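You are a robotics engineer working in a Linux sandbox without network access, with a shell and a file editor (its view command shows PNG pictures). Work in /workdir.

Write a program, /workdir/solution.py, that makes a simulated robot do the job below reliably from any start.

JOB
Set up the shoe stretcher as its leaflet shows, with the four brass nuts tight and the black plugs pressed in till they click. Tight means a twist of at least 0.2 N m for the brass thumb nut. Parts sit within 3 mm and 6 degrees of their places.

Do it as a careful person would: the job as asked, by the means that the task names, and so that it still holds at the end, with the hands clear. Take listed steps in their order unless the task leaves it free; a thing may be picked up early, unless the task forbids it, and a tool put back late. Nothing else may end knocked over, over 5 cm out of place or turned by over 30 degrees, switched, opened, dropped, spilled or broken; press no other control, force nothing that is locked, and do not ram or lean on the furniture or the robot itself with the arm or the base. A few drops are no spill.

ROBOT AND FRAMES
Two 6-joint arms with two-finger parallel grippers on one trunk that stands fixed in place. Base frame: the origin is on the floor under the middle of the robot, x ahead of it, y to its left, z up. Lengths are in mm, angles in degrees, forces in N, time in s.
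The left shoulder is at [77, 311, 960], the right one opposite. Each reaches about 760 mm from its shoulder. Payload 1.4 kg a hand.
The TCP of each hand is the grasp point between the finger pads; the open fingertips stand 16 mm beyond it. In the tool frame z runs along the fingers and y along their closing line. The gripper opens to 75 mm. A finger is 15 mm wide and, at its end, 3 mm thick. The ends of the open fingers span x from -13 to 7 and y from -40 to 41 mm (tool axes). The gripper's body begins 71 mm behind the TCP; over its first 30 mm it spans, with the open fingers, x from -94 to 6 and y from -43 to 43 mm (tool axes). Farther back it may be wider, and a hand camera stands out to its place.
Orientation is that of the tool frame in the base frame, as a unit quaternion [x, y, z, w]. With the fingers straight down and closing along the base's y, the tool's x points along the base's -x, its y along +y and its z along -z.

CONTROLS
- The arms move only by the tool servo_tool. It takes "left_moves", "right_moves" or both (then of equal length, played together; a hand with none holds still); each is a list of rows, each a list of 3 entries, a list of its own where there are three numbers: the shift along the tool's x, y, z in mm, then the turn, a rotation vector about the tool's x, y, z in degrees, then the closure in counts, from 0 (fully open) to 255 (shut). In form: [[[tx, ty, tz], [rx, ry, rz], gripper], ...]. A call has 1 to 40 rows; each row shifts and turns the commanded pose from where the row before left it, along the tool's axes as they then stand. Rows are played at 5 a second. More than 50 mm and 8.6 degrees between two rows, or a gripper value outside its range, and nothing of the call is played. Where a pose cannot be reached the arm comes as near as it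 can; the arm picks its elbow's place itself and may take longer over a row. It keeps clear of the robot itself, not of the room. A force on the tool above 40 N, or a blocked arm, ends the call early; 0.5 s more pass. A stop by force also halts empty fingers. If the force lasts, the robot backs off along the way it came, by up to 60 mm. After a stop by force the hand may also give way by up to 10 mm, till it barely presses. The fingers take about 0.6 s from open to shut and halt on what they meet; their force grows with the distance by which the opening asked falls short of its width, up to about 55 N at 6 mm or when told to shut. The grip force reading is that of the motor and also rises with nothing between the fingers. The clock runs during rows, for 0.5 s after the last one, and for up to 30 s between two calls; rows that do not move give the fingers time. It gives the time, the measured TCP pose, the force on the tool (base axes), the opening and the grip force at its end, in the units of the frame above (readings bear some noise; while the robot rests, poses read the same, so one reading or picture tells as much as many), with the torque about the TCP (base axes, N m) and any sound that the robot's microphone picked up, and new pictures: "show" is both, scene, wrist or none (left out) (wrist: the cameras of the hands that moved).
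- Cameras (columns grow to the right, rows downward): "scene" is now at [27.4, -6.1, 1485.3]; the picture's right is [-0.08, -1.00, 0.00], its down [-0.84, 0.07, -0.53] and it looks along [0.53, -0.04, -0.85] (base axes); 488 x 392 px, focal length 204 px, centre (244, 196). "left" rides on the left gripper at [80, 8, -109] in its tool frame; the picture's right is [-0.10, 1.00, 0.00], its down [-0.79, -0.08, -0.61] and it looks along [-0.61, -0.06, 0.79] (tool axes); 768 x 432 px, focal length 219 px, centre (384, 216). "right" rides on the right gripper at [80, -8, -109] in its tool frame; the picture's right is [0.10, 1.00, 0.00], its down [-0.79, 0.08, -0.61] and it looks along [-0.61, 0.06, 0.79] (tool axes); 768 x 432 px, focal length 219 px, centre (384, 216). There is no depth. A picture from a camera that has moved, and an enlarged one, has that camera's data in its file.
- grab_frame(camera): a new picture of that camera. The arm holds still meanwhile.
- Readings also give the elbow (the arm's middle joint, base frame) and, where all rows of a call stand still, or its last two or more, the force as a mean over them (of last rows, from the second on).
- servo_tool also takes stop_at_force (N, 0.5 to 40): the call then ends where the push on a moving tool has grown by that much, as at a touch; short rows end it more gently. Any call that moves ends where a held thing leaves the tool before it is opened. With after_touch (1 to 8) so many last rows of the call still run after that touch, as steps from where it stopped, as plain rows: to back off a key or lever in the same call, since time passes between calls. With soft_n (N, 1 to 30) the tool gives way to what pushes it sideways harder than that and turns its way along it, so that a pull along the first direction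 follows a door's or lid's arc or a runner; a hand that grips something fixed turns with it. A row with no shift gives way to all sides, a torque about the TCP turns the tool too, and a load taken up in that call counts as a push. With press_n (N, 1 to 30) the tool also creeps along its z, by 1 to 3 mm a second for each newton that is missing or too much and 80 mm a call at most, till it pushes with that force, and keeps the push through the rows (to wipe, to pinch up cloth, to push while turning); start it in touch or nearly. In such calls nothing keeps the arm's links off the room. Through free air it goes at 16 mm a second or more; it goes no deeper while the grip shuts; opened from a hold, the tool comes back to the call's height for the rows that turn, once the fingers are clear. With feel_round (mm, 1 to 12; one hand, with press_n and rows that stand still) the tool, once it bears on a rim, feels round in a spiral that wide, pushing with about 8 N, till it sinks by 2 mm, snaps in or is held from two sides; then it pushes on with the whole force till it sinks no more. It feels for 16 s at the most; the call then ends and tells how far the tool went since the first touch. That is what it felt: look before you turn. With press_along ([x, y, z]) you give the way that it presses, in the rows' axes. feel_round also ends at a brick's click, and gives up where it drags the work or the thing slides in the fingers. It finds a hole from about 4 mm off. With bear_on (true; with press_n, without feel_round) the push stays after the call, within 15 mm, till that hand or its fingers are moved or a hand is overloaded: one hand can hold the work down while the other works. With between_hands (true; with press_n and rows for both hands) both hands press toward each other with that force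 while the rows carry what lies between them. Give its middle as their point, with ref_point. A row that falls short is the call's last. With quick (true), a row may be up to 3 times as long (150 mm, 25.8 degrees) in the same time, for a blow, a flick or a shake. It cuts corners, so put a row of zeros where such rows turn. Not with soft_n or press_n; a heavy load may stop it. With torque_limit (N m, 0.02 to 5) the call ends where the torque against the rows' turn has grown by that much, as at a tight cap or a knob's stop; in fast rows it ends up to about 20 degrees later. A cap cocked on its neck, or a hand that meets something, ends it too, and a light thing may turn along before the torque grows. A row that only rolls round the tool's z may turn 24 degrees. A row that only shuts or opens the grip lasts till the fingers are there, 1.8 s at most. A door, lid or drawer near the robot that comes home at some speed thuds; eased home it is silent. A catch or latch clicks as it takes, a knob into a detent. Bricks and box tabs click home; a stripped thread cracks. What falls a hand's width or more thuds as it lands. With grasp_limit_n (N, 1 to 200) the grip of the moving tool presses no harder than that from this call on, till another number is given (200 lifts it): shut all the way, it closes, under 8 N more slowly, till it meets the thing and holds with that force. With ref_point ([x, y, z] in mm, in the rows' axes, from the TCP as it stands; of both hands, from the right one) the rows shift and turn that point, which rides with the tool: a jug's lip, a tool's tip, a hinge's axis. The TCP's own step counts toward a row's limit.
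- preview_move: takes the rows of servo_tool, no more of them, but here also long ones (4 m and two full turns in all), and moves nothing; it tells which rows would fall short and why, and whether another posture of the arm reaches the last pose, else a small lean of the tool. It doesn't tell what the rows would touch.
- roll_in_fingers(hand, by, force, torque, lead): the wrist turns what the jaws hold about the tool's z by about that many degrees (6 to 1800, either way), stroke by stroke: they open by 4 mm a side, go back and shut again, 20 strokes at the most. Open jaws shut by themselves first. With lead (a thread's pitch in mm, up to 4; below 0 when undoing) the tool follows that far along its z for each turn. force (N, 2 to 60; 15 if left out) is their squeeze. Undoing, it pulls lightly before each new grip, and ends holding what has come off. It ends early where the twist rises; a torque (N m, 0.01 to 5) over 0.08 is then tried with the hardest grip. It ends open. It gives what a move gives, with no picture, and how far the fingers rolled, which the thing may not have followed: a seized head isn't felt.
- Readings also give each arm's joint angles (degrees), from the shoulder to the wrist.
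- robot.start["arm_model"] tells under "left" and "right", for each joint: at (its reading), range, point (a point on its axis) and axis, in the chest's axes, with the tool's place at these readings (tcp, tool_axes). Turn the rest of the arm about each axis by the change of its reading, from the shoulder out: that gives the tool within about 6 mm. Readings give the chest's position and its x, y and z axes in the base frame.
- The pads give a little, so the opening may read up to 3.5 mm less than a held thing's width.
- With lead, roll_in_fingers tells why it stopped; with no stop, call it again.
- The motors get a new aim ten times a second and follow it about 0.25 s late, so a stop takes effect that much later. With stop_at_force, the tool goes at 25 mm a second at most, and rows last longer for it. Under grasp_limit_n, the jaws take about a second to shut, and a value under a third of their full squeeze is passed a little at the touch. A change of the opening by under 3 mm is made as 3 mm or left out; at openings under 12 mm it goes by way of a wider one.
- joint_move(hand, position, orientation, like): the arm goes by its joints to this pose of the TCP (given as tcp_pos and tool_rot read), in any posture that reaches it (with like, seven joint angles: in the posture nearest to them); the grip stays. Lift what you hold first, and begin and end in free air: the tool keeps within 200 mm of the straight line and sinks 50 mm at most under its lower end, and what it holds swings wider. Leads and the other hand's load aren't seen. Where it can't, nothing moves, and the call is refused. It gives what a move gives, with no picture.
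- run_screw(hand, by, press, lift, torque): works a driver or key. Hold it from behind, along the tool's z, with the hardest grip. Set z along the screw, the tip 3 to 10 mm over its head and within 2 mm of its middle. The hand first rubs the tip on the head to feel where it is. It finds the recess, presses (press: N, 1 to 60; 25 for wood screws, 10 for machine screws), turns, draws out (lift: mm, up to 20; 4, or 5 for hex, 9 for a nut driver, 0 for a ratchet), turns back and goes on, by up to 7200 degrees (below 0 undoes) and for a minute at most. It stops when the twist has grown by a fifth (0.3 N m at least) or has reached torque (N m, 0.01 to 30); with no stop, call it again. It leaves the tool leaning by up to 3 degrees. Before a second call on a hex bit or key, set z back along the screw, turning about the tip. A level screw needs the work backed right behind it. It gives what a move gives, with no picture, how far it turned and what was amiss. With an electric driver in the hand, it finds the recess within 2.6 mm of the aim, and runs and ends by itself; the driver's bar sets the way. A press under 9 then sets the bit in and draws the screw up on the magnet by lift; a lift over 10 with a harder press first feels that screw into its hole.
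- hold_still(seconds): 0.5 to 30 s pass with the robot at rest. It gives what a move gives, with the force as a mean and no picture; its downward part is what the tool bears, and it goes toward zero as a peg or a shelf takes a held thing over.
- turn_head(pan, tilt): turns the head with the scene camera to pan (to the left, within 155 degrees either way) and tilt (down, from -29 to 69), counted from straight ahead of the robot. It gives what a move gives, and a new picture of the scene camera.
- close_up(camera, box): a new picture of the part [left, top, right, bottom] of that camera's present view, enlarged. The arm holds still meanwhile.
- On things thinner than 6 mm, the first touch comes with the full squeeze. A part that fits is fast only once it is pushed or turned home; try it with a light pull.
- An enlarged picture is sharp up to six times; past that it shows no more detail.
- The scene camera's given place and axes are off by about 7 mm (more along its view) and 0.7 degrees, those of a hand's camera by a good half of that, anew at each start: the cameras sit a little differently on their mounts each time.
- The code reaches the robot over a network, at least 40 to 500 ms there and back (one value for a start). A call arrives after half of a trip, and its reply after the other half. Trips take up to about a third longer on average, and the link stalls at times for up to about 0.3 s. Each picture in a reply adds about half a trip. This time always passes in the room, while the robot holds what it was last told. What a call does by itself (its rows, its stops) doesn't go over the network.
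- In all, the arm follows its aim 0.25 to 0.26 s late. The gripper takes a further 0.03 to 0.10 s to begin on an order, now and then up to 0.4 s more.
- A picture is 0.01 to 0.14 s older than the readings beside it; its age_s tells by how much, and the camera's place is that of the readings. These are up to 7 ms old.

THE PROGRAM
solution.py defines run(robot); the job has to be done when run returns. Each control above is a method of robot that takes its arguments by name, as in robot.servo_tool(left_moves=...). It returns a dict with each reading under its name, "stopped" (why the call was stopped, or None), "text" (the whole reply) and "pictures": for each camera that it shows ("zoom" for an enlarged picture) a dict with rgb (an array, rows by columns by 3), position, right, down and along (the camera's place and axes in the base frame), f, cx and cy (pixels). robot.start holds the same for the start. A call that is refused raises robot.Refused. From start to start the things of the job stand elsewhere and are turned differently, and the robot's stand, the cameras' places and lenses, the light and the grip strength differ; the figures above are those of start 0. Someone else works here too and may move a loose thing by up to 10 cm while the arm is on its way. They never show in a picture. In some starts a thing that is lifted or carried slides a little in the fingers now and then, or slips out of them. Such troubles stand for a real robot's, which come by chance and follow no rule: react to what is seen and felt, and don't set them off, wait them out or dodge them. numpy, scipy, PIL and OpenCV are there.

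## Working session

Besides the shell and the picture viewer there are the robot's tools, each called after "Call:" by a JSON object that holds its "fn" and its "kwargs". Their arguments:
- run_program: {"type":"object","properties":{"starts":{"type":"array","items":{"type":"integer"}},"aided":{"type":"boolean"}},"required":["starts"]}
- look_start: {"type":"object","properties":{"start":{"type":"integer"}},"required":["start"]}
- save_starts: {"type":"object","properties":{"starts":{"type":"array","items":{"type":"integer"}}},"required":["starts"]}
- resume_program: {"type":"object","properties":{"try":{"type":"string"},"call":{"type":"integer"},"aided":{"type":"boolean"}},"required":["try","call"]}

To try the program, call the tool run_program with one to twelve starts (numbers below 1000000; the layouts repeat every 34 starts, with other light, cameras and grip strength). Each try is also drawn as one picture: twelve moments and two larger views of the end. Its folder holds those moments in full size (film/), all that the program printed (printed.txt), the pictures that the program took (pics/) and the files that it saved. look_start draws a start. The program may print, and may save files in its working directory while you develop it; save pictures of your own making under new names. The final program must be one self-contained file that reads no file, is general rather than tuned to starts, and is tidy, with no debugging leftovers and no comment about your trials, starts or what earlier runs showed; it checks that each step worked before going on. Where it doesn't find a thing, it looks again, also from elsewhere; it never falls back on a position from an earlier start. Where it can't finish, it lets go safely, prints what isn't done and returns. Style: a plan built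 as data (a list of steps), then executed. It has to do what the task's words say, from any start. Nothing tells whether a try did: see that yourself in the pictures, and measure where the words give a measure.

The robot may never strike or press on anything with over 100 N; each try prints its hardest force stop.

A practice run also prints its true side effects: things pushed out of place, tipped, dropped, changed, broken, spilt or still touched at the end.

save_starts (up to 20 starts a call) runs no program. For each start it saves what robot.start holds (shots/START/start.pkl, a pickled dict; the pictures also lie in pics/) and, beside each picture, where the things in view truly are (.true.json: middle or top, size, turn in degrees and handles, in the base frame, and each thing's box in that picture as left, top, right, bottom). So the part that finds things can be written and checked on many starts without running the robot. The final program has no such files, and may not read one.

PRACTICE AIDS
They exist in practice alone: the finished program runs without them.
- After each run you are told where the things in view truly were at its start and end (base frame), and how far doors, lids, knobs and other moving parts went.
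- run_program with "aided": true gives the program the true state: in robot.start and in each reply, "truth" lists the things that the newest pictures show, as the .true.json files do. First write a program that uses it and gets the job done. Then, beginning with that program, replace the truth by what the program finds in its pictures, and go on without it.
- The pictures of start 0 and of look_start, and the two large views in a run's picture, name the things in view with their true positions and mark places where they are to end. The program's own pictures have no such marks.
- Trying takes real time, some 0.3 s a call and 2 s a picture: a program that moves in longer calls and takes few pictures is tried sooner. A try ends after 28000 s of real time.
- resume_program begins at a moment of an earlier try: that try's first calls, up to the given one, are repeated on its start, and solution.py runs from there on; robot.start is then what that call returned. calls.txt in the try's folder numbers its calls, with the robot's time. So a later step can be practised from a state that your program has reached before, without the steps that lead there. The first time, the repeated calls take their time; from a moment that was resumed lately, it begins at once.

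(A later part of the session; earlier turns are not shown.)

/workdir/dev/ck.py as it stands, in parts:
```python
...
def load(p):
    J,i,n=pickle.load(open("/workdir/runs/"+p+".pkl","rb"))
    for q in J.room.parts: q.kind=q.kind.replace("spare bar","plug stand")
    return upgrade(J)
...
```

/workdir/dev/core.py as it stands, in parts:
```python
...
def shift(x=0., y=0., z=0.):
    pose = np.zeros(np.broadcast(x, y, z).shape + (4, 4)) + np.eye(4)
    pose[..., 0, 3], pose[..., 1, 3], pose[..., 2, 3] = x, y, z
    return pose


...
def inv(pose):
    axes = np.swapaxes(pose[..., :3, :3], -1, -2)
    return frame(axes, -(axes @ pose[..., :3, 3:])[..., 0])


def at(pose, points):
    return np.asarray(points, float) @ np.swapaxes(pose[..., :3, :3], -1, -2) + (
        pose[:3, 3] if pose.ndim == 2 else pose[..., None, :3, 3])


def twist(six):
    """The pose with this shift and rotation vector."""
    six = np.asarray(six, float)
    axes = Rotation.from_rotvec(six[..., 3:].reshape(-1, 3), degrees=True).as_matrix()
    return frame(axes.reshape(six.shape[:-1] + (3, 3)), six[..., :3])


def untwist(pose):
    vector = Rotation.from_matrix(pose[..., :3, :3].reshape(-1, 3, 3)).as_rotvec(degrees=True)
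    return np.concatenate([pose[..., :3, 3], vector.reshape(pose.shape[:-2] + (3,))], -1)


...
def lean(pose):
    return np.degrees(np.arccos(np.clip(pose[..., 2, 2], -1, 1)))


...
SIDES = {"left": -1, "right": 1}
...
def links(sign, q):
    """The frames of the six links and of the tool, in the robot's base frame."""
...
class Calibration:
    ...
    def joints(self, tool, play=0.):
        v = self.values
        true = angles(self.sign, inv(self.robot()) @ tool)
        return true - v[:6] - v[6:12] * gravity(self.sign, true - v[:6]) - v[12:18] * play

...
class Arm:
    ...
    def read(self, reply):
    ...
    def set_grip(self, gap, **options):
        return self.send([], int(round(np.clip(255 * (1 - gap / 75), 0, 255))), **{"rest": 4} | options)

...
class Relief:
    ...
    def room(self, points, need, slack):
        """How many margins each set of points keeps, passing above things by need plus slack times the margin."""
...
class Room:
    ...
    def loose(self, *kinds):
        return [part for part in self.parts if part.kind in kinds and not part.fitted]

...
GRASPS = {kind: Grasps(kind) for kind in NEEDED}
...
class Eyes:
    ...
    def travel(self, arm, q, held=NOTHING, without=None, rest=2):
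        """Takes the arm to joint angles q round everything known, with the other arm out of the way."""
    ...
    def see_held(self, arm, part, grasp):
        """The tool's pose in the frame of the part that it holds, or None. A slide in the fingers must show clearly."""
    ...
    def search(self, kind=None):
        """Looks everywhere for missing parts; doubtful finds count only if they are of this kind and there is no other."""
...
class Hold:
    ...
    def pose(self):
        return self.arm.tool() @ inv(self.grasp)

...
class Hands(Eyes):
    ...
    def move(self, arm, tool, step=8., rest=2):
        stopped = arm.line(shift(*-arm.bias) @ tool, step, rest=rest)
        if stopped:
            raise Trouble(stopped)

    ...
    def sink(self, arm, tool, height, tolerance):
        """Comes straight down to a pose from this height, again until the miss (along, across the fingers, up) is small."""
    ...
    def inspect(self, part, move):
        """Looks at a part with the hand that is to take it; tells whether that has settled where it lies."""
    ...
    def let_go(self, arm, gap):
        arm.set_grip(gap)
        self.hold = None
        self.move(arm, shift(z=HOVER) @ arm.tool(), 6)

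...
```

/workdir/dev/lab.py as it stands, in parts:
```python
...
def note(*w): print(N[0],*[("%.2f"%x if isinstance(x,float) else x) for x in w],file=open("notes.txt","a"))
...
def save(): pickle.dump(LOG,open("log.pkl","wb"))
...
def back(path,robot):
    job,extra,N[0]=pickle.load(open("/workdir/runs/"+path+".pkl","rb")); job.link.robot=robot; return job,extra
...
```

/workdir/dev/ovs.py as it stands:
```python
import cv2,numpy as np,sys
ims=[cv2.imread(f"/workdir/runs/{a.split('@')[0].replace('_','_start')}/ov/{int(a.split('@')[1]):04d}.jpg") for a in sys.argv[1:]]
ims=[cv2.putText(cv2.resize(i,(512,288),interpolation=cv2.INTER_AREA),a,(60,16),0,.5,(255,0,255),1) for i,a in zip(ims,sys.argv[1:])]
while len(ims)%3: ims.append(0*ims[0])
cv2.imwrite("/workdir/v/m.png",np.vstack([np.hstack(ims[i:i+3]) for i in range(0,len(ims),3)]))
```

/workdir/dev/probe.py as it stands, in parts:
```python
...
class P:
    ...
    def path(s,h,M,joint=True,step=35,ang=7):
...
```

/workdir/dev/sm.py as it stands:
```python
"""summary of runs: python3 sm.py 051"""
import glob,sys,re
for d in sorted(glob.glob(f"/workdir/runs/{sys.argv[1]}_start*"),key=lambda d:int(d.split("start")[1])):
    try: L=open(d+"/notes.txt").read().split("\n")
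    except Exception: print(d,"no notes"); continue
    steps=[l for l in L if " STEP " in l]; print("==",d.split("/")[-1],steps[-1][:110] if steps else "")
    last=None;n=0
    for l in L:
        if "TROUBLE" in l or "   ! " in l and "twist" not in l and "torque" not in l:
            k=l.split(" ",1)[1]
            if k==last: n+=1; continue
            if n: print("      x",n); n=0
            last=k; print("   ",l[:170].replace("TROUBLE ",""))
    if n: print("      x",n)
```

```bash
cd /workdir; grep -v " sink \| rival \| held " runs/065_start35/notes.txt | sed '/STEP 4 /q' | head -90 | cut -c1-200; python3 dev/sm.py 065
```

```text
52 travel missed [13.  -2.6 -2.4  0.3  2.9  0.3]
55 loose plug 0.94 0.94 4.95 0.00 [ 0.7 -2.6  1.8]
55 route instep block right 19.53 [-67.6  18.1   0. ] None
58 loose instep block 0.96 1.00 6.13 0.00 [ 0.4 -3.9 -0.4]
58 route instep block right 19.38 [-67.6  18.1   0. ] None
63 drag from [-0.5  0.3 -1.9] [-10.9   0.4   3.4]
64 dragged None [-78.4  14.6 -15.9] [ 8.4 -0.7 -1.9]
65 route instep block right 5.88 None False
68 loose instep block 0.00 0.00 0.00 0.00 [0. 0. 0.]
70 loose instep block 0.00 0.00 0.00 0.00 [0. 0. 0.]
71 round [(2.0, 0, array([ 71.8, -11.3,   0. ]))]
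72 loose instep block 0.96 1.00 6.08 0.00 [-0.7 -0.1 -1.3]
72 route instep block right 18.68 [-24.1   6.5   0. ] None
75 loose instep block 0.86 1.00 5.64 0.00 [-1.2 -1.6 -0.1]
75 route instep block right 13.58 None False
77 travel missed [-11.8  -2.3  -2.    0.3  -1.8   0.3]
94 TROUBLE rake in what lies out of reach the hand did not get to its place
95 travel missed [-21.5  -0.5 -12.6   0.4  -3.9  -0.4]
98 loose plug 0.96 0.96 5.07 0.00 [-0.5 -1.7 -0.3]
98 route instep block right 16.58 None False
101 loose instep block 0.91 1.00 5.97 0.00 [ 1.  -1.6  0.3]
101 route instep block right 19.05 [-49.5  49.5   0. ] None
107 drag from [-0.1 -0.3  0.2] [-5.8 -1.2  4.2]
108 dragged None [-58.5  49.9 -17.9] [ 9.4  0.8 -2.8]
109 route instep block right 6.86 None False
112 loose instep block 0.01 0.00 0.09 0.00 [1.2 2.9 2.7]
114 loose instep block 0.01 0.00 0.09 0.00 [3.  1.8 1.9]
115 round [(2.0, 0, array([ 38. , -23.8,   0. ]))]
116 loose instep block 0.96 1.00 6.26 0.00 [-0.5 -0.  -0.3]
116 route instep block right 8.61 None False
119 loose instep block 0.95 1.00 5.11 0.00 [-0.2 -0.3  0.5]
119 route instep block right 8.61 None False
126 gripped 66.20 68.34
127 set down 2.10 2.30 [-164. -172.  120.]
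129 laid [ 0.8 -0.9  3.   0.3 -0.4  0.2] [ 0.4 -1.2  5.8]
131 route wedge right 19.28 [-67.6 -18.1   0. ] None
134 loose wedge 0.84 1.00 5.59 0.00 [-0.9 -4.1  0.8]
134 route wedge right 18.60 [-67.6 -18.1   0. ] None
140 drag from [-2.2 -0.4 -2.3] [-12.4  -0.4   4.7]
141 dragged None [-80.7 -15.9 -23.6] [ 8.   1.6 -2.8]
142 route wedge right 2.96 None True
144 travel missed [16.7 -2.1 13.5  0.4  1.7 -0.4]
147 loose wedge 0.00 0.00 0.00 0.00 [0. 0. 0.]
149 loose wedge 0.01 0.00 0.06 0.00 [-2.6  0.7 -0.5]
150 round [(1.88, 0, array([79.3, 21.2,  0. ])), (0.61, 0, array([ 44. , 103.3,   0. ]))]
151 loose wedge 0.92 1.00 5.95 0.00 [ 0.3  0.1 -0.5]
151 route wedge right 18.66 [-70.   0.   0.] None
154 loose wedge 0.84 1.00 5.65 0.00 [-1.3 -0.9  0.3]
154 route wedge right 18.60 [-70.   0.   0.] None
158 drag from [ 1.7 -0.6  2.3] [-7.  -1.5  3.8]
159 dragged None [-71.8  -2.6  -4.5] [ 7.8  0.3 -1.2]
160 route wedge right 3.11 None False
163 loose wedge 1.00 1.00 5.92 0.00 [ 8.5  0.4 -1.7]
163 route wedge right 3.83 None True
169 gripped 0.00 27.20
171 TROUBLE rake in what lies out of reach the wedge was missed
173 loose plug 0.91 0.91 4.72 0.00 [1.9 3.5 0.3]
173 route right outer toe right 12.16 None True
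174    + {'right hand out of reach, approached as far as the arm can': "row 1 (row 1: the arm can't take that pose from this posture; short by 0.0 mm and 4.0 degrees)"}
178 loose right outer toe 0.96 0.82 2.40 0.00 [ 2.3 -1.7  0.4]
178 route right outer toe right 12.16 None True
182 gripped 28.80 39.96
184 fit cost 1.69
203 newcomers [ 448.4 -313.8] lost [  66.2 -290.6]
205 loose plug 0.95 0.95 5.03 0.00 [-1.1 -3.6 -0.4]
205 route right outer toe right 12.56 None True
208 loose right outer toe 1.00 1.00 2.53 0.00 [ 2.1 -1.2  0.4]
208 route right outer toe right 10.42 [-24.1  -6.5   0. ] None
215 drag from [ 0.7 -0.8 -1.1] [ 0.6 -0.6  2.5]
216 dragged None [-29.   -7.2  -5.3] [ 9.4  2.5 -0.3]
217 route right outer toe right 12.16 None True
220 loose right outer toe 1.00 1.00 2.46 0.00 [ 1.6 -0.8  0.6]
220 route right outer toe right 12.16 None True
226 gripped 0.00 39.96
228 TROUBLE rake in what lies out of reach the right outer toe was missed
230 loose plug 0.92 0.92 4.78 0.00 [-1.8  0.3 -0.2]
230 route heel block right 11.48 None False
233 loose heel block 1.00 1.00 3.79 0.00 [ 1.9 -4.6  0.7]
233 route heel block right 11.48 None False
242 gripped 56.90 71.07
243 set down 2.13 2.73 [-86. 194.  60.]
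244 travel missed [12.9  3.7  0.  -0.4  1.9 -0.7]
247 laid [ 5.   2.4  1.8 -0.3  0.4 -0.1] [-5.  -6.6  2.8]
249 route right outer toe right 10.55 [ 0. 25.  0.] None
252 loose right outer toe 0.26 0.15 1.03 0.00 [  6.6  -2.8 -24.4]
254 loose right outer toe 0.24 0.00 1.26 0.00 [ 5.4 -6.8 -1.9]
255 round [(1.98, 0, array([43.1, -4.1,  0. ]))]
256 loose right outer toe 1.00 1.00 5.07 0.00 [ 0.1 -0.2  0. ]
256 route right outer toe right 11.76 [-24.1  -6.5   0. ] None
259 loose right outer toe 1.00 1.00 4.91 0.00 [-0.8 -1.5  0.2]
== 065_start35 1048 STEP 8 fit the spreader wedge (right stretcher) False clock 2604 cpu 238
    94 rake in what lies out of reach the hand did not get to its place
    171 rake in what lies out of reach the wedge was missed
    185    ! servo_tool stopped in row 5 (right hand): the held thing left the tool; the commanded pose is now the measured one
    187 rake in what lies out of reach stopped in row 5 (right hand): the held thing left the tool; the commanded pose is now the measured one
    224    ! servo_tool stopped in row 4 (right hand): the held thing left the tool; the commanded pose is now the measured one
    228 rake in what lies out of reach the right outer toe was missed
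    352 rake in what lies out of reach the right outer toe could not be held the right way
    423 rake in what lies out of reach the plug is not seen where it was
    523    ! servo_tool stopped in row 7 (left hand): the held thing left the tool; the commanded pose is now the measured one
    525 fit the spreader wedge (left stretcher) stopped in row 7 (left hand): the held thing left the tool; the commanded pose is now the measured one
    602 fit the spreader wedge (right stretcher) the wedge is not seen where it was
      x 5
    914 fit the spreader wedge (right stretcher) the wedge was missed
      x 2
    962 fit the spreader wedge (right stretcher) the wedge is not seen where it was
    1037 fit the spreader wedge (right stretcher) the wedge was missed
      x 1
```

```bash
cd /workdir; awk '$1>=160 && $1<=228' runs/065_start35/notes.txt | grep -v rival | cut -c1-170; python3 dev/ovs.py 065_35@163 065_35@178 065_35@184 065_35@208 065_35@220 065_35@256; cat > /tmp/t2.py <<'E'
import pickle,numpy as np
np.set_printoptions(precision=1,suppress=True,linewidth=200)
L=pickle.load(open("/workdir/runs/065_start35/log.pkl","rb"))
for r in L:
    if 164<=r["n"]<=171 or 179<=r["n"]<=186 or 221<=r["n"]<=227: print(r["n"],r["call"],r.get("right_tcp_pos"),r.get("right_mean force",r.get("right_force")),r.get("right_finger_gap"),r.get("right_finger_force"),r["q"]["right"],r.get("heard"),r["kw"].get("right_moves",[[0,0,0]])[-1][2])
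E
python3 /tmp/t2.py
```

```text
160 route wedge right 3.11 None False
163 loose wedge 1.00 1.00 5.92 0.00 [ 8.5  0.4 -1.7]
163 route wedge right 3.83 None True
165 sink [ 0.4 -3.  -1.2] [0. 0. 0.]
166 sink [-1.2 -0.4 -2.7] [-0.4 -1.6 -0.7]
168 sink [-0.8  0.2 -0.4] [-0.8 -1.6 -1.6]
169 gripped 0.00 27.20
171 TROUBLE rake in what lies out of reach the wedge was missed
173 loose plug 0.91 0.91 4.72 0.00 [1.9 3.5 0.3]
173 route right outer toe right 12.16 None True
174    + {'right hand out of reach, approached as far as the arm can': "row 1 (row 1: the arm can't take that pose from this posture; short by 0.0 mm and 4.0 degrees)"}
178 loose right outer toe 0.96 0.82 2.40 0.00 [ 2.3 -1.7  0.4]
178 route right outer toe right 12.16 None True
180 sink [-2.4  0.4 -1.2] [0. 0. 0.]
181 sink [-0.5  0.4 -0.8] [-1.4 -0.1 -0.7]
182 gripped 28.80 39.96
184 held right outer toe 0.55 0.55 [-2.3  0.3 -2.2  1.   0.1  1.7]
184 held right outer toe 0.91 0.91 [-1.9  0.7 -3.6  1.5 -1.   1.1]
184 held right outer toe 0.91 0.91 [-1.7  0.9 -3.9  1.8 -1.   0.9]
184 fit cost 1.69
185    ! servo_tool stopped in row 5 (right hand): the held thing left the tool; the commanded pose is now the measured one
187 TROUBLE rake in what lies out of reach stopped in row 5 (right hand): the held thing left the tool; the commanded pose is now the measured one
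203 newcomers [ 448.4 -313.8] lost [  66.2 -290.6]
205 loose plug 0.95 0.95 5.03 0.00 [-1.1 -3.6 -0.4]
205 route right outer toe right 12.56 None True
208 loose right outer toe 1.00 1.00 2.53 0.00 [ 2.1 -1.2  0.4]
208 route right outer toe right 10.42 [-24.1  -6.5   0. ] None
212 sink [-1.7  0.1  0.3] [0. 0. 0.]
214 sink [-1.4 -0.5  1.3] [ 0.2 -1.   0.2]
215 drag from [ 0.7 -0.8 -1.1] [ 0.6 -0.6  2.5]
216 dragged None [-29.   -7.2  -5.3] [ 9.4  2.5 -0.3]
217 route right outer toe right 12.16 None True
220 loose right outer toe 1.00 1.00 2.46 0.00 [ 1.6 -0.8  0.6]
220 route right outer toe right 12.16 None True
222 sink [-1.7  0.2 -2.6] [0. 0. 0.]
223 sink [0.3 0.2 0.2] [-0.9  0.  -1.4]
224    ! servo_tool stopped in row 4 (right hand): the held thing left the tool; the commanded pose is now the measured one
226 gripped 0.00 39.96
228 TROUBLE rake in what lies out of reach the right outer toe was missed
164 servo_tool [696.0, -219.0, 792.2] [-7.1, -2.18, 1.23] 42.5 0.0 [ 13.2  69.9  48.9  18.1 119.5  23.3] None 112
165 servo_tool [696.0, -218.3, 769.2] [-1.15, -1.0, 2.73] 42.5 0.0 [ 13.3  72.2  49.6  14.8 119.6  23.3] None 112
166 servo_tool [695.8, -215.2, 754.0] [-10.15, -3.74, 2.84] 42.5 0.1 [ 13.7  74.7  48.1  14.3 120.1  23.4] None 112
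167 servo_tool [694.9, -215.6, 769.8] [4.9, 0.5, -2.5] 42.5 0.1 [ 13.6  72.3  49.3  15.3 119.9  23.3] None 112
168 servo_tool [696.5, -214.3, 755.9] [-9.52, -2.82, 2.6] 42.5 0.1 [ 13.7  74.4  48.2  14.2 119.7  23.4] None 112
169 servo_tool [697.6, -213.1, 756.6] [-8.96, -2.53, 2.64] 0.0 45.5 [ 13.7  74.5  48.1  14.1 119.6  23.4] None 255
170 servo_tool [698.8, -212.5, 757.3] [-7.53, -2.24, 2.31] 42.5 0.1 [ 13.7  74.4  48.1  13.7 119.4  23.4] None 112
171 servo_tool [698.9, -212.6, 797.7] [-0.09, -0.74, -3.09] 42.5 0.0 [ 13.8  70.7  46.1  19.9 119.6  23.4] None 112
179 servo_tool [458.8, -251.3, 785.7] [0.15, 0.76, 2.57] 55.4 0.1 [  5.9  24.8 140.3 -33.3  87.   -2. ] None 68
180 servo_tool [457.8, -249.5, 764.2] [0.73, -0.19, 3.04] 55.4 0.1 [  6.2  30.  140.9 -39.4  87.   -2. ] None 68
181 servo_tool [460.4, -250.9, 748.6] [-3.66, 0.45, 3.49] 55.4 0.1 [  6.   34.2 140.2 -43.   87.   -1.9] None 68
182 servo_tool [463.5, -250.2, 750.5] [-3.24, 0.02, 3.84] 28.8 58.8 [  6.   34.3 140.  -43.8  86.9  -2. ] None 255
183 servo_tool [459.5, -251.5, 771.3] [-1.11, 0.63, -5.5] 28.8 59.4 [  5.9  28.3 139.9 -36.   87.   -2. ] None 255
184 close_up None None None None [  5.9  28.3 139.9 -36.   87.   -2. ] None 0
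185 servo_tool [534.4, -272.5, 793.6] [1.1, 0.5, -0.1] 0.0 45.4 [  1.6  33.3 121.5 -23.6  83.9  -4.5] None 255
186 joint_move [534.5, -272.7, 793.7] [0.8, 0.8, 0.4] 0.0 45.3 [  1.6  33.3 121.5 -23.6  83.9  -4.4] None 0
221 servo_tool [422.0, -250.5, 785.0] [0.09, 1.42, 2.64] 55.0 0.1 [  9.5  20.3 149.  -37.3  94.6   3.4] None 68
222 servo_tool [422.8, -251.4, 763.2] [0.74, 1.71, 3.24] 55.0 0.1 [  9.2  26.8 149.4 -44.7  94.3   3.1] None 68
223 servo_tool [425.4, -251.4, 750.0] [-2.8, 0.26, 4.08] 55.0 0.1 [  9.2  31.  148.7 -48.3  94.4   3.2] None 68
224 servo_tool [431.5, -250.0, 753.7] [-2.36, 0.44, 4.07] 0.0 41.0 [  9.3  31.4 148.6 -50.4  94.4   3.2] None 255
225 joint_move [431.5, -250.0, 753.7] [0.5, 0.7, -0.2] 0.0 41.9 [  9.3  31.4 148.6 -50.4  94.4   3.2] None 0
226 joint_move [431.5, -250.0, 753.7] [-1.5, -0.8, -0.3] 0.0 41.6 [  9.3  31.4 148.6 -50.4  94.4   3.2] None 0
227 servo_tool [431.4, -249.6, 753.7] [0.5, 0.12, 0.01] 54.7 0.0 [  9.3  31.4 148.6 -50.4  94.4   3.2] None 68
```

View /workdir/v/m.png

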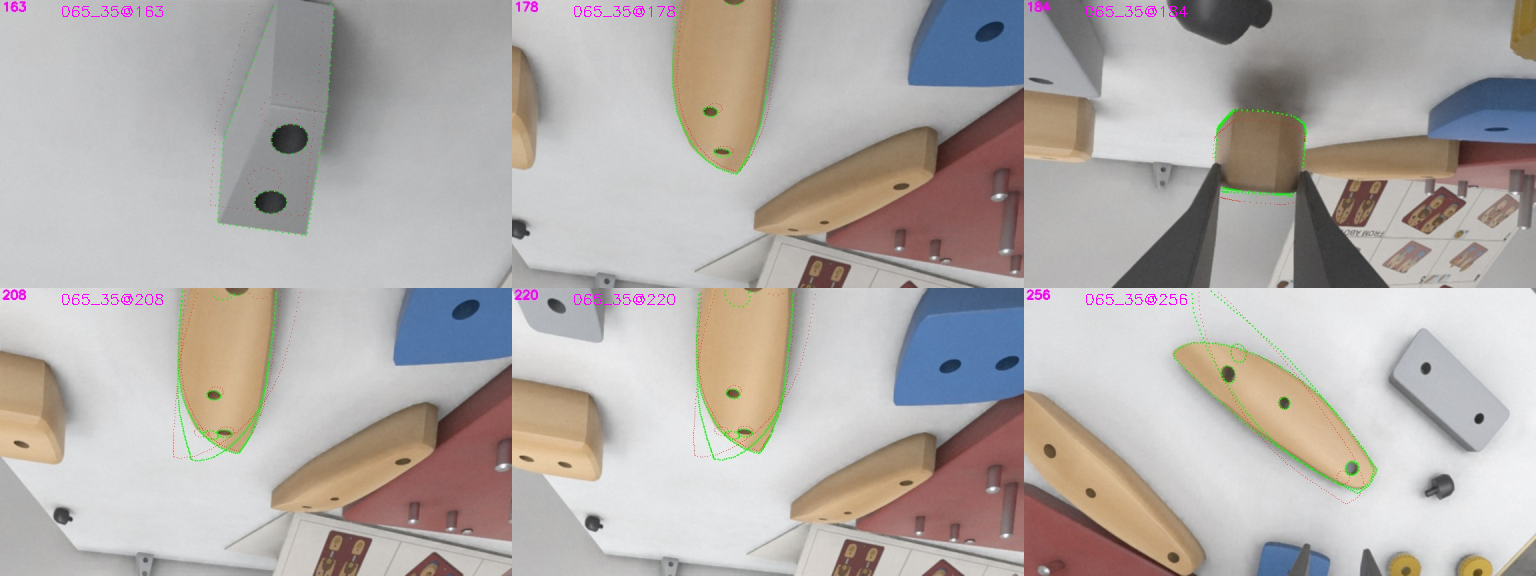

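```bash
cd /workdir; cat > dev/grips.py <<'E'
import glob,pickle,re,sys,numpy as np,collections
sys.path.insert(0,"/workdir/dev")
from core import *
rows=[]
for d in sorted(glob.glob("/workdir/runs/0[5-9]*_start*")):
    try: N=open(d+"/notes.txt").read().split("\n"); L={r["n"]:r for r in pickle.load(open(d+"/log.pkl","rb"))}
    except Exception: continue
    last=None
    for i,l in enumerate(N):
        m=re.match(r"(\d+) route (.*) (left|right) ([\d.]+|inf) (.*) (True|False|None)$",l)
        if m: last=m
        g=re.match(r"(\d+) gripped ([\d.-]+) ([\d.]+)",l)
        if g and last and int(g[1]) in L:
            r=L[int(g[1])]; h=last[3]; T=links(SIDES[h],r["q"][h])[6]
            nxt=" ".join(N[i+1:i+3]); slip="left the tool" in nxt
            rows.append((last[2],d.split("/")[-1],int(g[1]),float(g[2]),float(g[3]),round(180-float(lean(T))),T[2,0],last[6],slip))
pickle.dump(rows,open("/tmp/grips.pkl","wb"))
for kind in sorted({r[0] for r in rows}):
    R=[r for r in rows if r[0]==kind]; miss=[r for r in R if r[3]<5]
    print(kind,len(R),"missed",len(miss),"slip",sum(r[8] for r in R))
    for r in miss: print("     ",r[1:6],"out" if r[6]<0 else "in",r[7])
print("wedge side holds: gap,tilt")
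print(sorted((r[5]*(1 if r[6]<0 else -1),r[3]) for r in rows if r[0]=="wedge" and r[4]<30))
E
python3 dev/grips.py
```

```text
heel block 117 missed 5 slip 1
      ('053_start7', 702, 0.0, 62.19, 29) out False
      ('054_start10', 168, 0.0, 58.69, 12) in True
      ('054_start4', 185, 0.0, 58.69, 40) in True
      ('054_start9', 218, 0.0, 58.69, 10) in True
      ('055_start17', 698, 0.0, 62.19, 30) in False
heel riser 216 missed 0 slip 2
instep block 157 missed 3 slip 1
      ('063_start35', 76, 0.0, 68.34, 46) out False
      ('063_start35', 110, 0.0, 64.4, 49) out False
      ('064_start35', 85, 0.0, 68.34, 45) out False
left inner toe 63 missed 0 slip 1
left outer toe 70 missed 1 slip 1
      ('062_start42', 240, 0.0, 42.52, 30) out True
nut 226 missed 1 slip 2
      ('055_start7', 625, 0.0, 27.0, 12) in True
plug 402 missed 1 slip 0
      ('053_start7', 427, 0.0, 19.54, 39) out False
right inner toe 70 missed 1 slip 1
      ('050_start13', 229, 0.0, 41.39, 32) out True
right outer toe 77 missed 1 slip 2
      ('065_start35', 226, 0.0, 39.96, 51) out True
wedge 196 missed 11 slip 2
      ('056_start25', 426, 0.0, 46.3, 33) in True
      ('056_start25', 439, 0.0, 46.3, 24) in True
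      ('056_start25', 453, 0.0, 46.3, 29) out True
      ('056_start25', 484, 0.0, 26.97, 2) out True
      ('056_start25', 495, 0.0, 46.5, 33) in True
      ('065_start35', 169, 0.0, 27.2, 51) out True
      ('065_start35', 912, 0.0, 27.64, 10) out True
      ('065_start35', 925, 0.0, 27.64, 10) out True
      ('065_start35', 938, 0.0, 27.64, 10) out True
      ('065_start35', 1035, 0.0, 46.5, 10) out True
      ('065_start35', 1046, 0.0, 46.5, 10) out True
wedge side holds: gap,tilt
[(-23, 21.1), (-19, 22.6), (-19, 22.6), (-19, 23.5), (-14, 22.2), (-9, 22.2), (-9, 22.6), (-9, 22.6), (-9, 22.6), (-2, 25.6), (-2, 25.7), (-2, 25.7), (2, 0.0), (2, 25.5), (2, 25.5), (10, 0.0), (10, 0.0), (10, 0.0), (10, 25.5), (10, 25.6), (10, 25.6), (10, 25.6), (11, 25.6), (18, 25.5), (24, 25.5), (26, 25.4), (26, 25.4), (26, 25.4), (27, 25.4), (27, 25.5), (27, 25.5), (27, 25.6), (27, 25.7), (29, 25.5), (29, 25.5), (29, 25.5), (29, 25.7), (30, 25.5), (30, 25.5), (31, 25.4), (31, 25.6), (33, 25.4), (33, 25.5), (34, 25.3), (34, 25.5), (34, 25.5), (34, 25.7), (35, 25.3), (35, 25.5), (35, 25.5), (35, 25.5), (35, 25.7), (38, 25.4), (38, 25.5), (42, 22.1), (43, 25.5), (43, 25.5), (45, 16.6), (45, 18.0), (45, 21.4), (46, 21.0), (46, 25.5), (46, 25.5), (46, 25.6), (47, 25.3), (47, 25.3), (47, 25.5), (48, 25.5), (51, 0.0), (51, 22.3), (52, 25.7)]
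```

```bash
cd /workdir; cat > solution.py <<'E'
import sys; sys.path.insert(0,"/workdir/dev")
from lab import *
from types import SimpleNamespace as NS
def run(robot):
  try:
    J,_=back("062_start35/ck/s3",robot); room=J.room; arm=J.arms[1]; toe=room.loose("right outer toe")[0]
    G=GRASPS[toe.kind]; grasps=G.pose[G.firm]; g=grasps[(at(grasps, [(0, 0, -100)])[:, 0] @ (-1, 0, .1)).argmax()]
    for force,low in ((10,0),(16,0),(24,0),(16,-5),(35,0)):
        gg=shift(z=low)@g
        J.inspect(toe,NS(arm=arm,tool=toe.pose@gg,gap=44.))
        tool=toe.pose@gg
        J.travel(arm, arm.calibration.joints(shift(z=45) @ tool), rest=1)
        J.sink(arm,tool,25,(3,2,2))
        grasp = gg @ twist(untwist(inv(tool) @ arm.tool()) * (1, 0, 1, 0, 1, 0))
        arm.set_grip(0,rest=10,grasp_limit_n=force); note("force",force,low,"gap",arm.gap,LOG[-1]["right_finger_force"])
        J.move(arm,shift(z=40)@arm.tool(),rest=5); note("gap",arm.gap)
        s=J.see_held(arm,toe,grasp)
        J.move(arm,shift(y=-30)@arm.tool(),rest=1);J.move(arm,shift(y=30)@arm.tool(),rest=15); note("gap",arm.gap)
        s=J.see_held(arm,toe,grasp)
        toe.pose=tool@inv(gg)
        J.move(arm,tool,5); J.let_go(arm,44)
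  except Exception: traceback.print_exc(file=sys.stdout)
  save()
E
```

```text
(no output)
```

Call:
{"fn": "resume_program", "kwargs": {"try": "062_start35", "call": 51}}

```text
start 35: the program ran to its end; ended at 122 s after 9 calls; force stops 0; side effects: none; picture: runs/066_start35/film.png
truly, at the start (base frame, mm): left outer toe half middle [598.0, 266.0, 753.0], turned -98.0 degrees; left inner toe half middle [592.0, 187.0, 753.0], turned -83.0 degrees; spreader wedge middle [474.0, 276.0, 753.0], turned 43.0 degrees; instep block middle [355.0, 452.0, 750.0], turned -5.0 degrees; heel riser middle [335.0, -16.0, 746.0], turned 180.0 degrees; heel block middle [357.0, 216.0, 757.0], turned -16.0 degrees; right outer toe half middle [515.0, -236.0, 753.0], turned -83.0 degrees; right inner toe half middle [601.0, -128.0, 753.0], turned -100.0 degrees; spreader wedge middle [761.0, -218.0, 753.0], turned 83.0 degrees; instep block middle [733.0, -294.0, 750.0], turned 24.0 degrees; heel riser middle [454.0, -134.0, 746.0], turned -161.0 degrees; heel block middle [572.0, -362.0, 757.0], turned -3.0 degrees; pressure plug middle [342.0, 149.0, 749.0], turned 177.0 degrees; pressure plug middle [687.0, 360.0, 749.0], turned 82.0 degrees; brass thumb nut middle [387.0, 304.0, 747.0], turned -24.0 degrees; brass thumb nut middle [469.0, 169.0, 747.0], turned 61.0 degrees
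truly, at the end (base frame, mm): left outer toe half middle [598.0, 266.0, 753.0], turned -98.0 degrees; left inner toe half middle [592.0, 187.0, 753.0], turned -83.0 degrees; spreader wedge middle [474.0, 276.0, 753.0], turned 43.0 degrees; instep block middle [355.0, 452.0, 750.0], turned -5.0 degrees; heel riser middle [335.0, -16.0, 746.0], turned 180.0 degrees; heel block middle [357.0, 216.0, 757.0], turned -16.0 degrees; right outer toe half middle [524.0, -229.0, 753.0], turned -77.0 degrees; right inner toe half middle [601.0, -128.0, 753.0], turned -100.0 degrees; spreader wedge middle [761.0, -218.0, 753.0], turned 83.0 degrees; instep block middle [733.0, -294.0, 750.0], turned 24.0 degrees; heel riser middle [454.0, -134.0, 746.0], turned -161.0 degrees; heel block middle [572.0, -362.0, 757.0], turned -3.0 degrees; pressure plug middle [687.0, 360.0, 749.0], turned 82.0 degrees; brass thumb nut middle [387.0, 304.0, 747.0], turned -24.0 degrees; brass thumb nut middle [469.0, 169.0, 747.0], turned 61.0 degrees; pressure plug middle [403.0, -272.0, 749.0], turned 151.0 degrees
Traceback (most recent call last):
  File "solution.py", line 16, in run
    J.move(arm,shift(z=40)@arm.tool(),rest=5); note("gap",arm.gap)
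    ~~~~~~^^^^^^^^^^^^^^^^^^^^^^^^^^^^^^^^^^^
  File "/workdir/dev/core.py", line 1964, in move
    raise Trouble(stopped)
core.Trouble: stopped in row 4 (right hand): the held thing left the tool; the commanded pose is now the measured one
```

```bash
cd /workdir; grep -v " rival " runs/066_start35/notes.txt | head -90 | cut -c1-200
```

```text
54 loose right outer toe 1.00 1.00 2.42 0.00 [ 2.3 -1.6  0.3]
56 sink [ 0.9  0.4 -0. ] [0. 0. 0.]
57 force 10 0 gap 28.60 9.30
58    ! servo_tool stopped in row 4 (right hand): the held thing left the tool; the commanded pose is now the measured one
```

```bash
cd /workdir; cat > solution.py <<'E'
import sys; sys.path.insert(0,"/workdir/dev")
from lab import *
from types import SimpleNamespace as NS
def run(robot):
  try:
    J,_=back("062_start35/ck/s3",robot); room=J.room; arm=J.arms[1]; toe=room.loose("right outer toe")[0]
    G=GRASPS[toe.kind]; grasps=G.pose[G.firm]; g=grasps[(at(grasps, [(0, 0, -100)])[:, 0] @ (-1, 0, .1)).argmax()]
    for force,low,x in ((25,-5,8),(200,-5,20),(200,-5,8),(25,-5,0),(35,-5,0),(25,0,0),(200,-5,0)):
      try:
        gg=shift(x=x,z=low)@g
        J.inspect(toe,NS(arm=arm,tool=toe.pose@gg,gap=50.))
        tool=toe.pose@gg
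        J.travel(arm, arm.calibration.joints(shift(z=45) @ tool), rest=1)
        J.sink(arm,tool,25,(3,2,2))
        grasp = gg @ twist(untwist(inv(tool) @ arm.tool()) * (1, 0, 1, 0, 1, 0))
        arm.set_grip(0,rest=10,grasp_limit_n=force); note("force",force,low,x,"gap",arm.gap,LOG[-1]["right_finger_force"])
        J.move(arm,shift(z=40)@arm.tool(),rest=5); note("gap",arm.gap)
        s=J.see_held(arm,toe,grasp)
        J.move(arm,shift(y=-30)@arm.tool(),rest=1);J.move(arm,shift(y=30)@arm.tool(),rest=15); note("gap",arm.gap)
        s=J.see_held(arm,toe,grasp)
        toe.pose=tool@inv(gg)
        J.move(arm,tool,5); J.let_go(arm,50)
      except Trouble as e:
        note("TROUBLE",e); toe.pose=tool@inv(gg); J.let_go(arm,50)
  except Exception: traceback.print_exc(file=sys.stdout)
  save()
E
```

```text
(no output)
```

Call:
{"fn": "resume_program", "kwargs": {"try": "062_start35", "call": 51}}

```text
start 35: the program ran to its end; ended at 304 s after 98 calls; force stops 0; side effects: none; picture: runs/067_start35/film.png
truly, at the start (base frame, mm): left outer toe half middle [598.0, 266.0, 753.0], turned -98.0 degrees; left inner toe half middle [592.0, 187.0, 753.0], turned -83.0 degrees; spreader wedge middle [474.0, 276.0, 753.0], turned 43.0 degrees; instep block middle [355.0, 452.0, 750.0], turned -5.0 degrees; heel riser middle [335.0, -16.0, 746.0], turned 180.0 degrees; heel block middle [357.0, 216.0, 757.0], turned -16.0 degrees; right outer toe half middle [515.0, -236.0, 753.0], turned -83.0 degrees; right inner toe half middle [601.0, -128.0, 753.0], turned -100.0 degrees; spreader wedge middle [761.0, -218.0, 753.0], turned 83.0 degrees; instep block middle [733.0, -294.0, 750.0], turned 24.0 degrees; heel riser middle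 [454.0, -134.0, 746.0], turned -161.0 degrees; heel block middle [572.0, -362.0, 757.0], turned -3.0 degrees; pressure plug middle [342.0, 149.0, 749.0], turned 177.0 degrees; pressure plug middle [687.0, 360.0, 749.0], turned 82.0 degrees; brass thumb nut middle [387.0, 304.0, 747.0], turned -24.0 degrees; brass thumb nut middle [469.0, 169.0, 747.0], turned 61.0 degrees
truly, at the end (base frame, mm): left outer toe half middle [598.0, 266.0, 753.0], turned -98.0 degrees; left inner toe half middle [592.0, 187.0, 753.0], turned -83.0 degrees; spreader wedge middle [474.0, 276.0, 753.0], turned 43.0 degrees; instep block middle [355.0, 452.0, 750.0], turned -5.0 degrees; heel riser middle [335.0, -16.0, 746.0], turned 180.0 degrees; heel block middle [357.0, 216.0, 757.0], turned -16.0 degrees; right outer toe half middle [518.0, -242.0, 753.0], turned -81.0 degrees; right inner toe half middle [601.0, -128.0, 753.0], turned -100.0 degrees; spreader wedge middle [761.0, -218.0, 753.0], turned 83.0 degrees; instep block middle [733.0, -294.0, 750.0], turned 24.0 degrees; heel riser middle [454.0, -134.0, 746.0], turned -161.0 degrees; heel block middle [572.0, -362.0, 757.0], turned -3.0 degrees; pressure plug middle [687.0, 360.0, 749.0], turned 82.0 degrees; brass thumb nut middle [387.0, 304.0, 747.0], turned -24.0 degrees; brass thumb nut middle [469.0, 169.0, 747.0], turned 61.0 degrees; pressure plug middle [403.0, -272.0, 749.0], turned 151.0 degrees
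```

```bash
cd /workdir; grep -v " rival \| sink " runs/067_start35/notes.txt | awk '!($2=="held" && c[$1]++<2)' | head -90 | cut -c1-150
```

```text
54 loose right outer toe 1.00 1.00 2.38 0.00 [ 2.  -1.7  0.3]
57 force 25 -5 8 gap 34.80 23.20
58 gap 34.80
59 held right outer toe 0.76 0.76 [ 1.1 -0.  -1.5 -0.7 -8.4 -0.2]
61 gap 34.80
62 held right outer toe 0.56 0.56 [ 0.9 -0.  -1.1 -1.  -9.  -0.8]
68 loose right outer toe 1.00 1.00 2.13 0.00 [-2.  -1.3  0.5]
71 force 200 -5 20 gap 36.70 59.70
72 gap 36.70
73 held right outer toe 0.88 0.88 [-1.5  0.9 -1.3 -0.   0.2 -0.3]
75 gap 36.70
76 held right outer toe 0.94 0.94 [-1.4  0.8 -1.5 -0.3  0.3 -0.1]
82 loose right outer toe 1.00 1.00 2.28 0.00 [ 1.  -0.7  0.1]
85 force 200 -5 8 gap 34.10 59.20
86 gap 34.10
87 held right outer toe 0.90 0.90 [-1.5  0.7 -1.4  0.7 -0.   0.2]
89 gap 34.10
90 held right outer toe 0.86 0.86 [-1.5  0.6 -1.3  0.3 -0.2 -0. ]
96 loose right outer toe 1.00 1.00 2.36 0.00 [-1.5 -0.2  1. ]
99 force 25 -5 0 gap 31.70 20.90
100 gap 31.70
101 held right outer toe 0.56 0.56 [ 6.6 -0.4 -1.2 -0.8 -8.5 -3.1]
103 gap 31.40
104 held right outer toe 0.59 0.59 [ 5.8 -0.3 -1.6 -0.5 -8.6 -3.8]
110 loose right outer toe 0.91 0.84 2.36 0.00 [-0.2  0.4 -0.1]
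113 force 35 -5 0 gap 30.70 34.10
114 gap 30.50
115 held right outer toe 0.47 0.47 [  5.    0.2  -0.4   0.4 -15.7  -1.9]
117 gap 30.50
118 held right outer toe 0.56 0.56 [ 5.4 -0.1 -1.8  0.1 -8.6 -3.2]
124 loose right outer toe 1.00 1.00 2.38 0.00 [ 1.4 -1.1  0.3]
127 force 25 0 0 gap 29.30 22.40
128 gap 29.30
129 held right outer toe 0.59 0.59 [  4.7  -0.1  -2.2   0.1 -10.6  -0.9]
131 gap 29.00
132 held right outer toe 0.62 0.62 [  3.8  -0.1  -2.3   0.1 -10.5  -1.2]
138 loose right outer toe 0.96 0.86 2.59 0.00 [ 4.8 -0.8 -0.5]
141 force 200 -5 0 gap 30.70 59.10
142 gap 30.70
143 held right outer toe 0.87 0.87 [-1.2  0.3 -1.9  0.2  0.  -0.6]
145 gap 30.70
146 held right outer toe 0.84 0.84 [-1.3  0.2 -1.5 -0.1 -0.3 -0.7]
```

```bash
cd /workdir; cat > dev/drags.py <<'E'
import glob,pickle,re,sys,numpy as np,collections
sys.path.insert(0,"/workdir/dev")
from core import *
np.set_printoptions(precision=1,suppress=True,linewidth=200)
for d in sorted(glob.glob("/workdir/runs/0[5-9]*_start*")):
    try: N=[l for l in open(d+"/notes.txt").read().split("\n") if " rival " not in l]; L={r["n"]:r for r in pickle.load(open(d+"/log.pkl","rb"))}
    except Exception: continue
    last=None
    for i,l in enumerate(N):
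        m=re.match(r"(\d+) route (.*) (left|right) ([\d.]+|inf) (.*) (True|False|None)$",l)
        if m: last=m
        g=re.match(r"(\d+) drag from (\[.*?\])",l)
        if g and last and int(g[1]) in L:
            r=L[int(g[1])]; h=last[3]; T=links(SIDES[h],r["q"][h])[6]
            nxt=[x for x in N[i+1:i+9] if " loose " in x or " round " in x]
            res=[x for x in nxt if " round " in x or float(x.split("[")[0].split()[-4])>.7][:1]
            print(d.split("/")[-1],g[1],last[2],"tilt",round(180-float(lean(T))),"roll",round(np.degrees(np.arctan2(T[2,1],-T[2,0]))),"z",round(T[2,3]),g[2],re.search(r"\[.*?\]",N[i+1])[0],"->",re.search(r"\[[^\[]*?\]",res[0])[0] if res else None)
E
python3 dev/drags.py
```

```text
Traceback (most recent call last):
  File "/workdir/dev/drags.py", line 16, in <module>
    res=[x for x in nxt if " round " in x or float(x.split("[")[0].split()[-4])>.7][:1]
                                             ~~~~~^^^^^^^^^^^^^^^^^^^^^^^^^^^^^
ValueError: could not convert string to float: 'loose'
```

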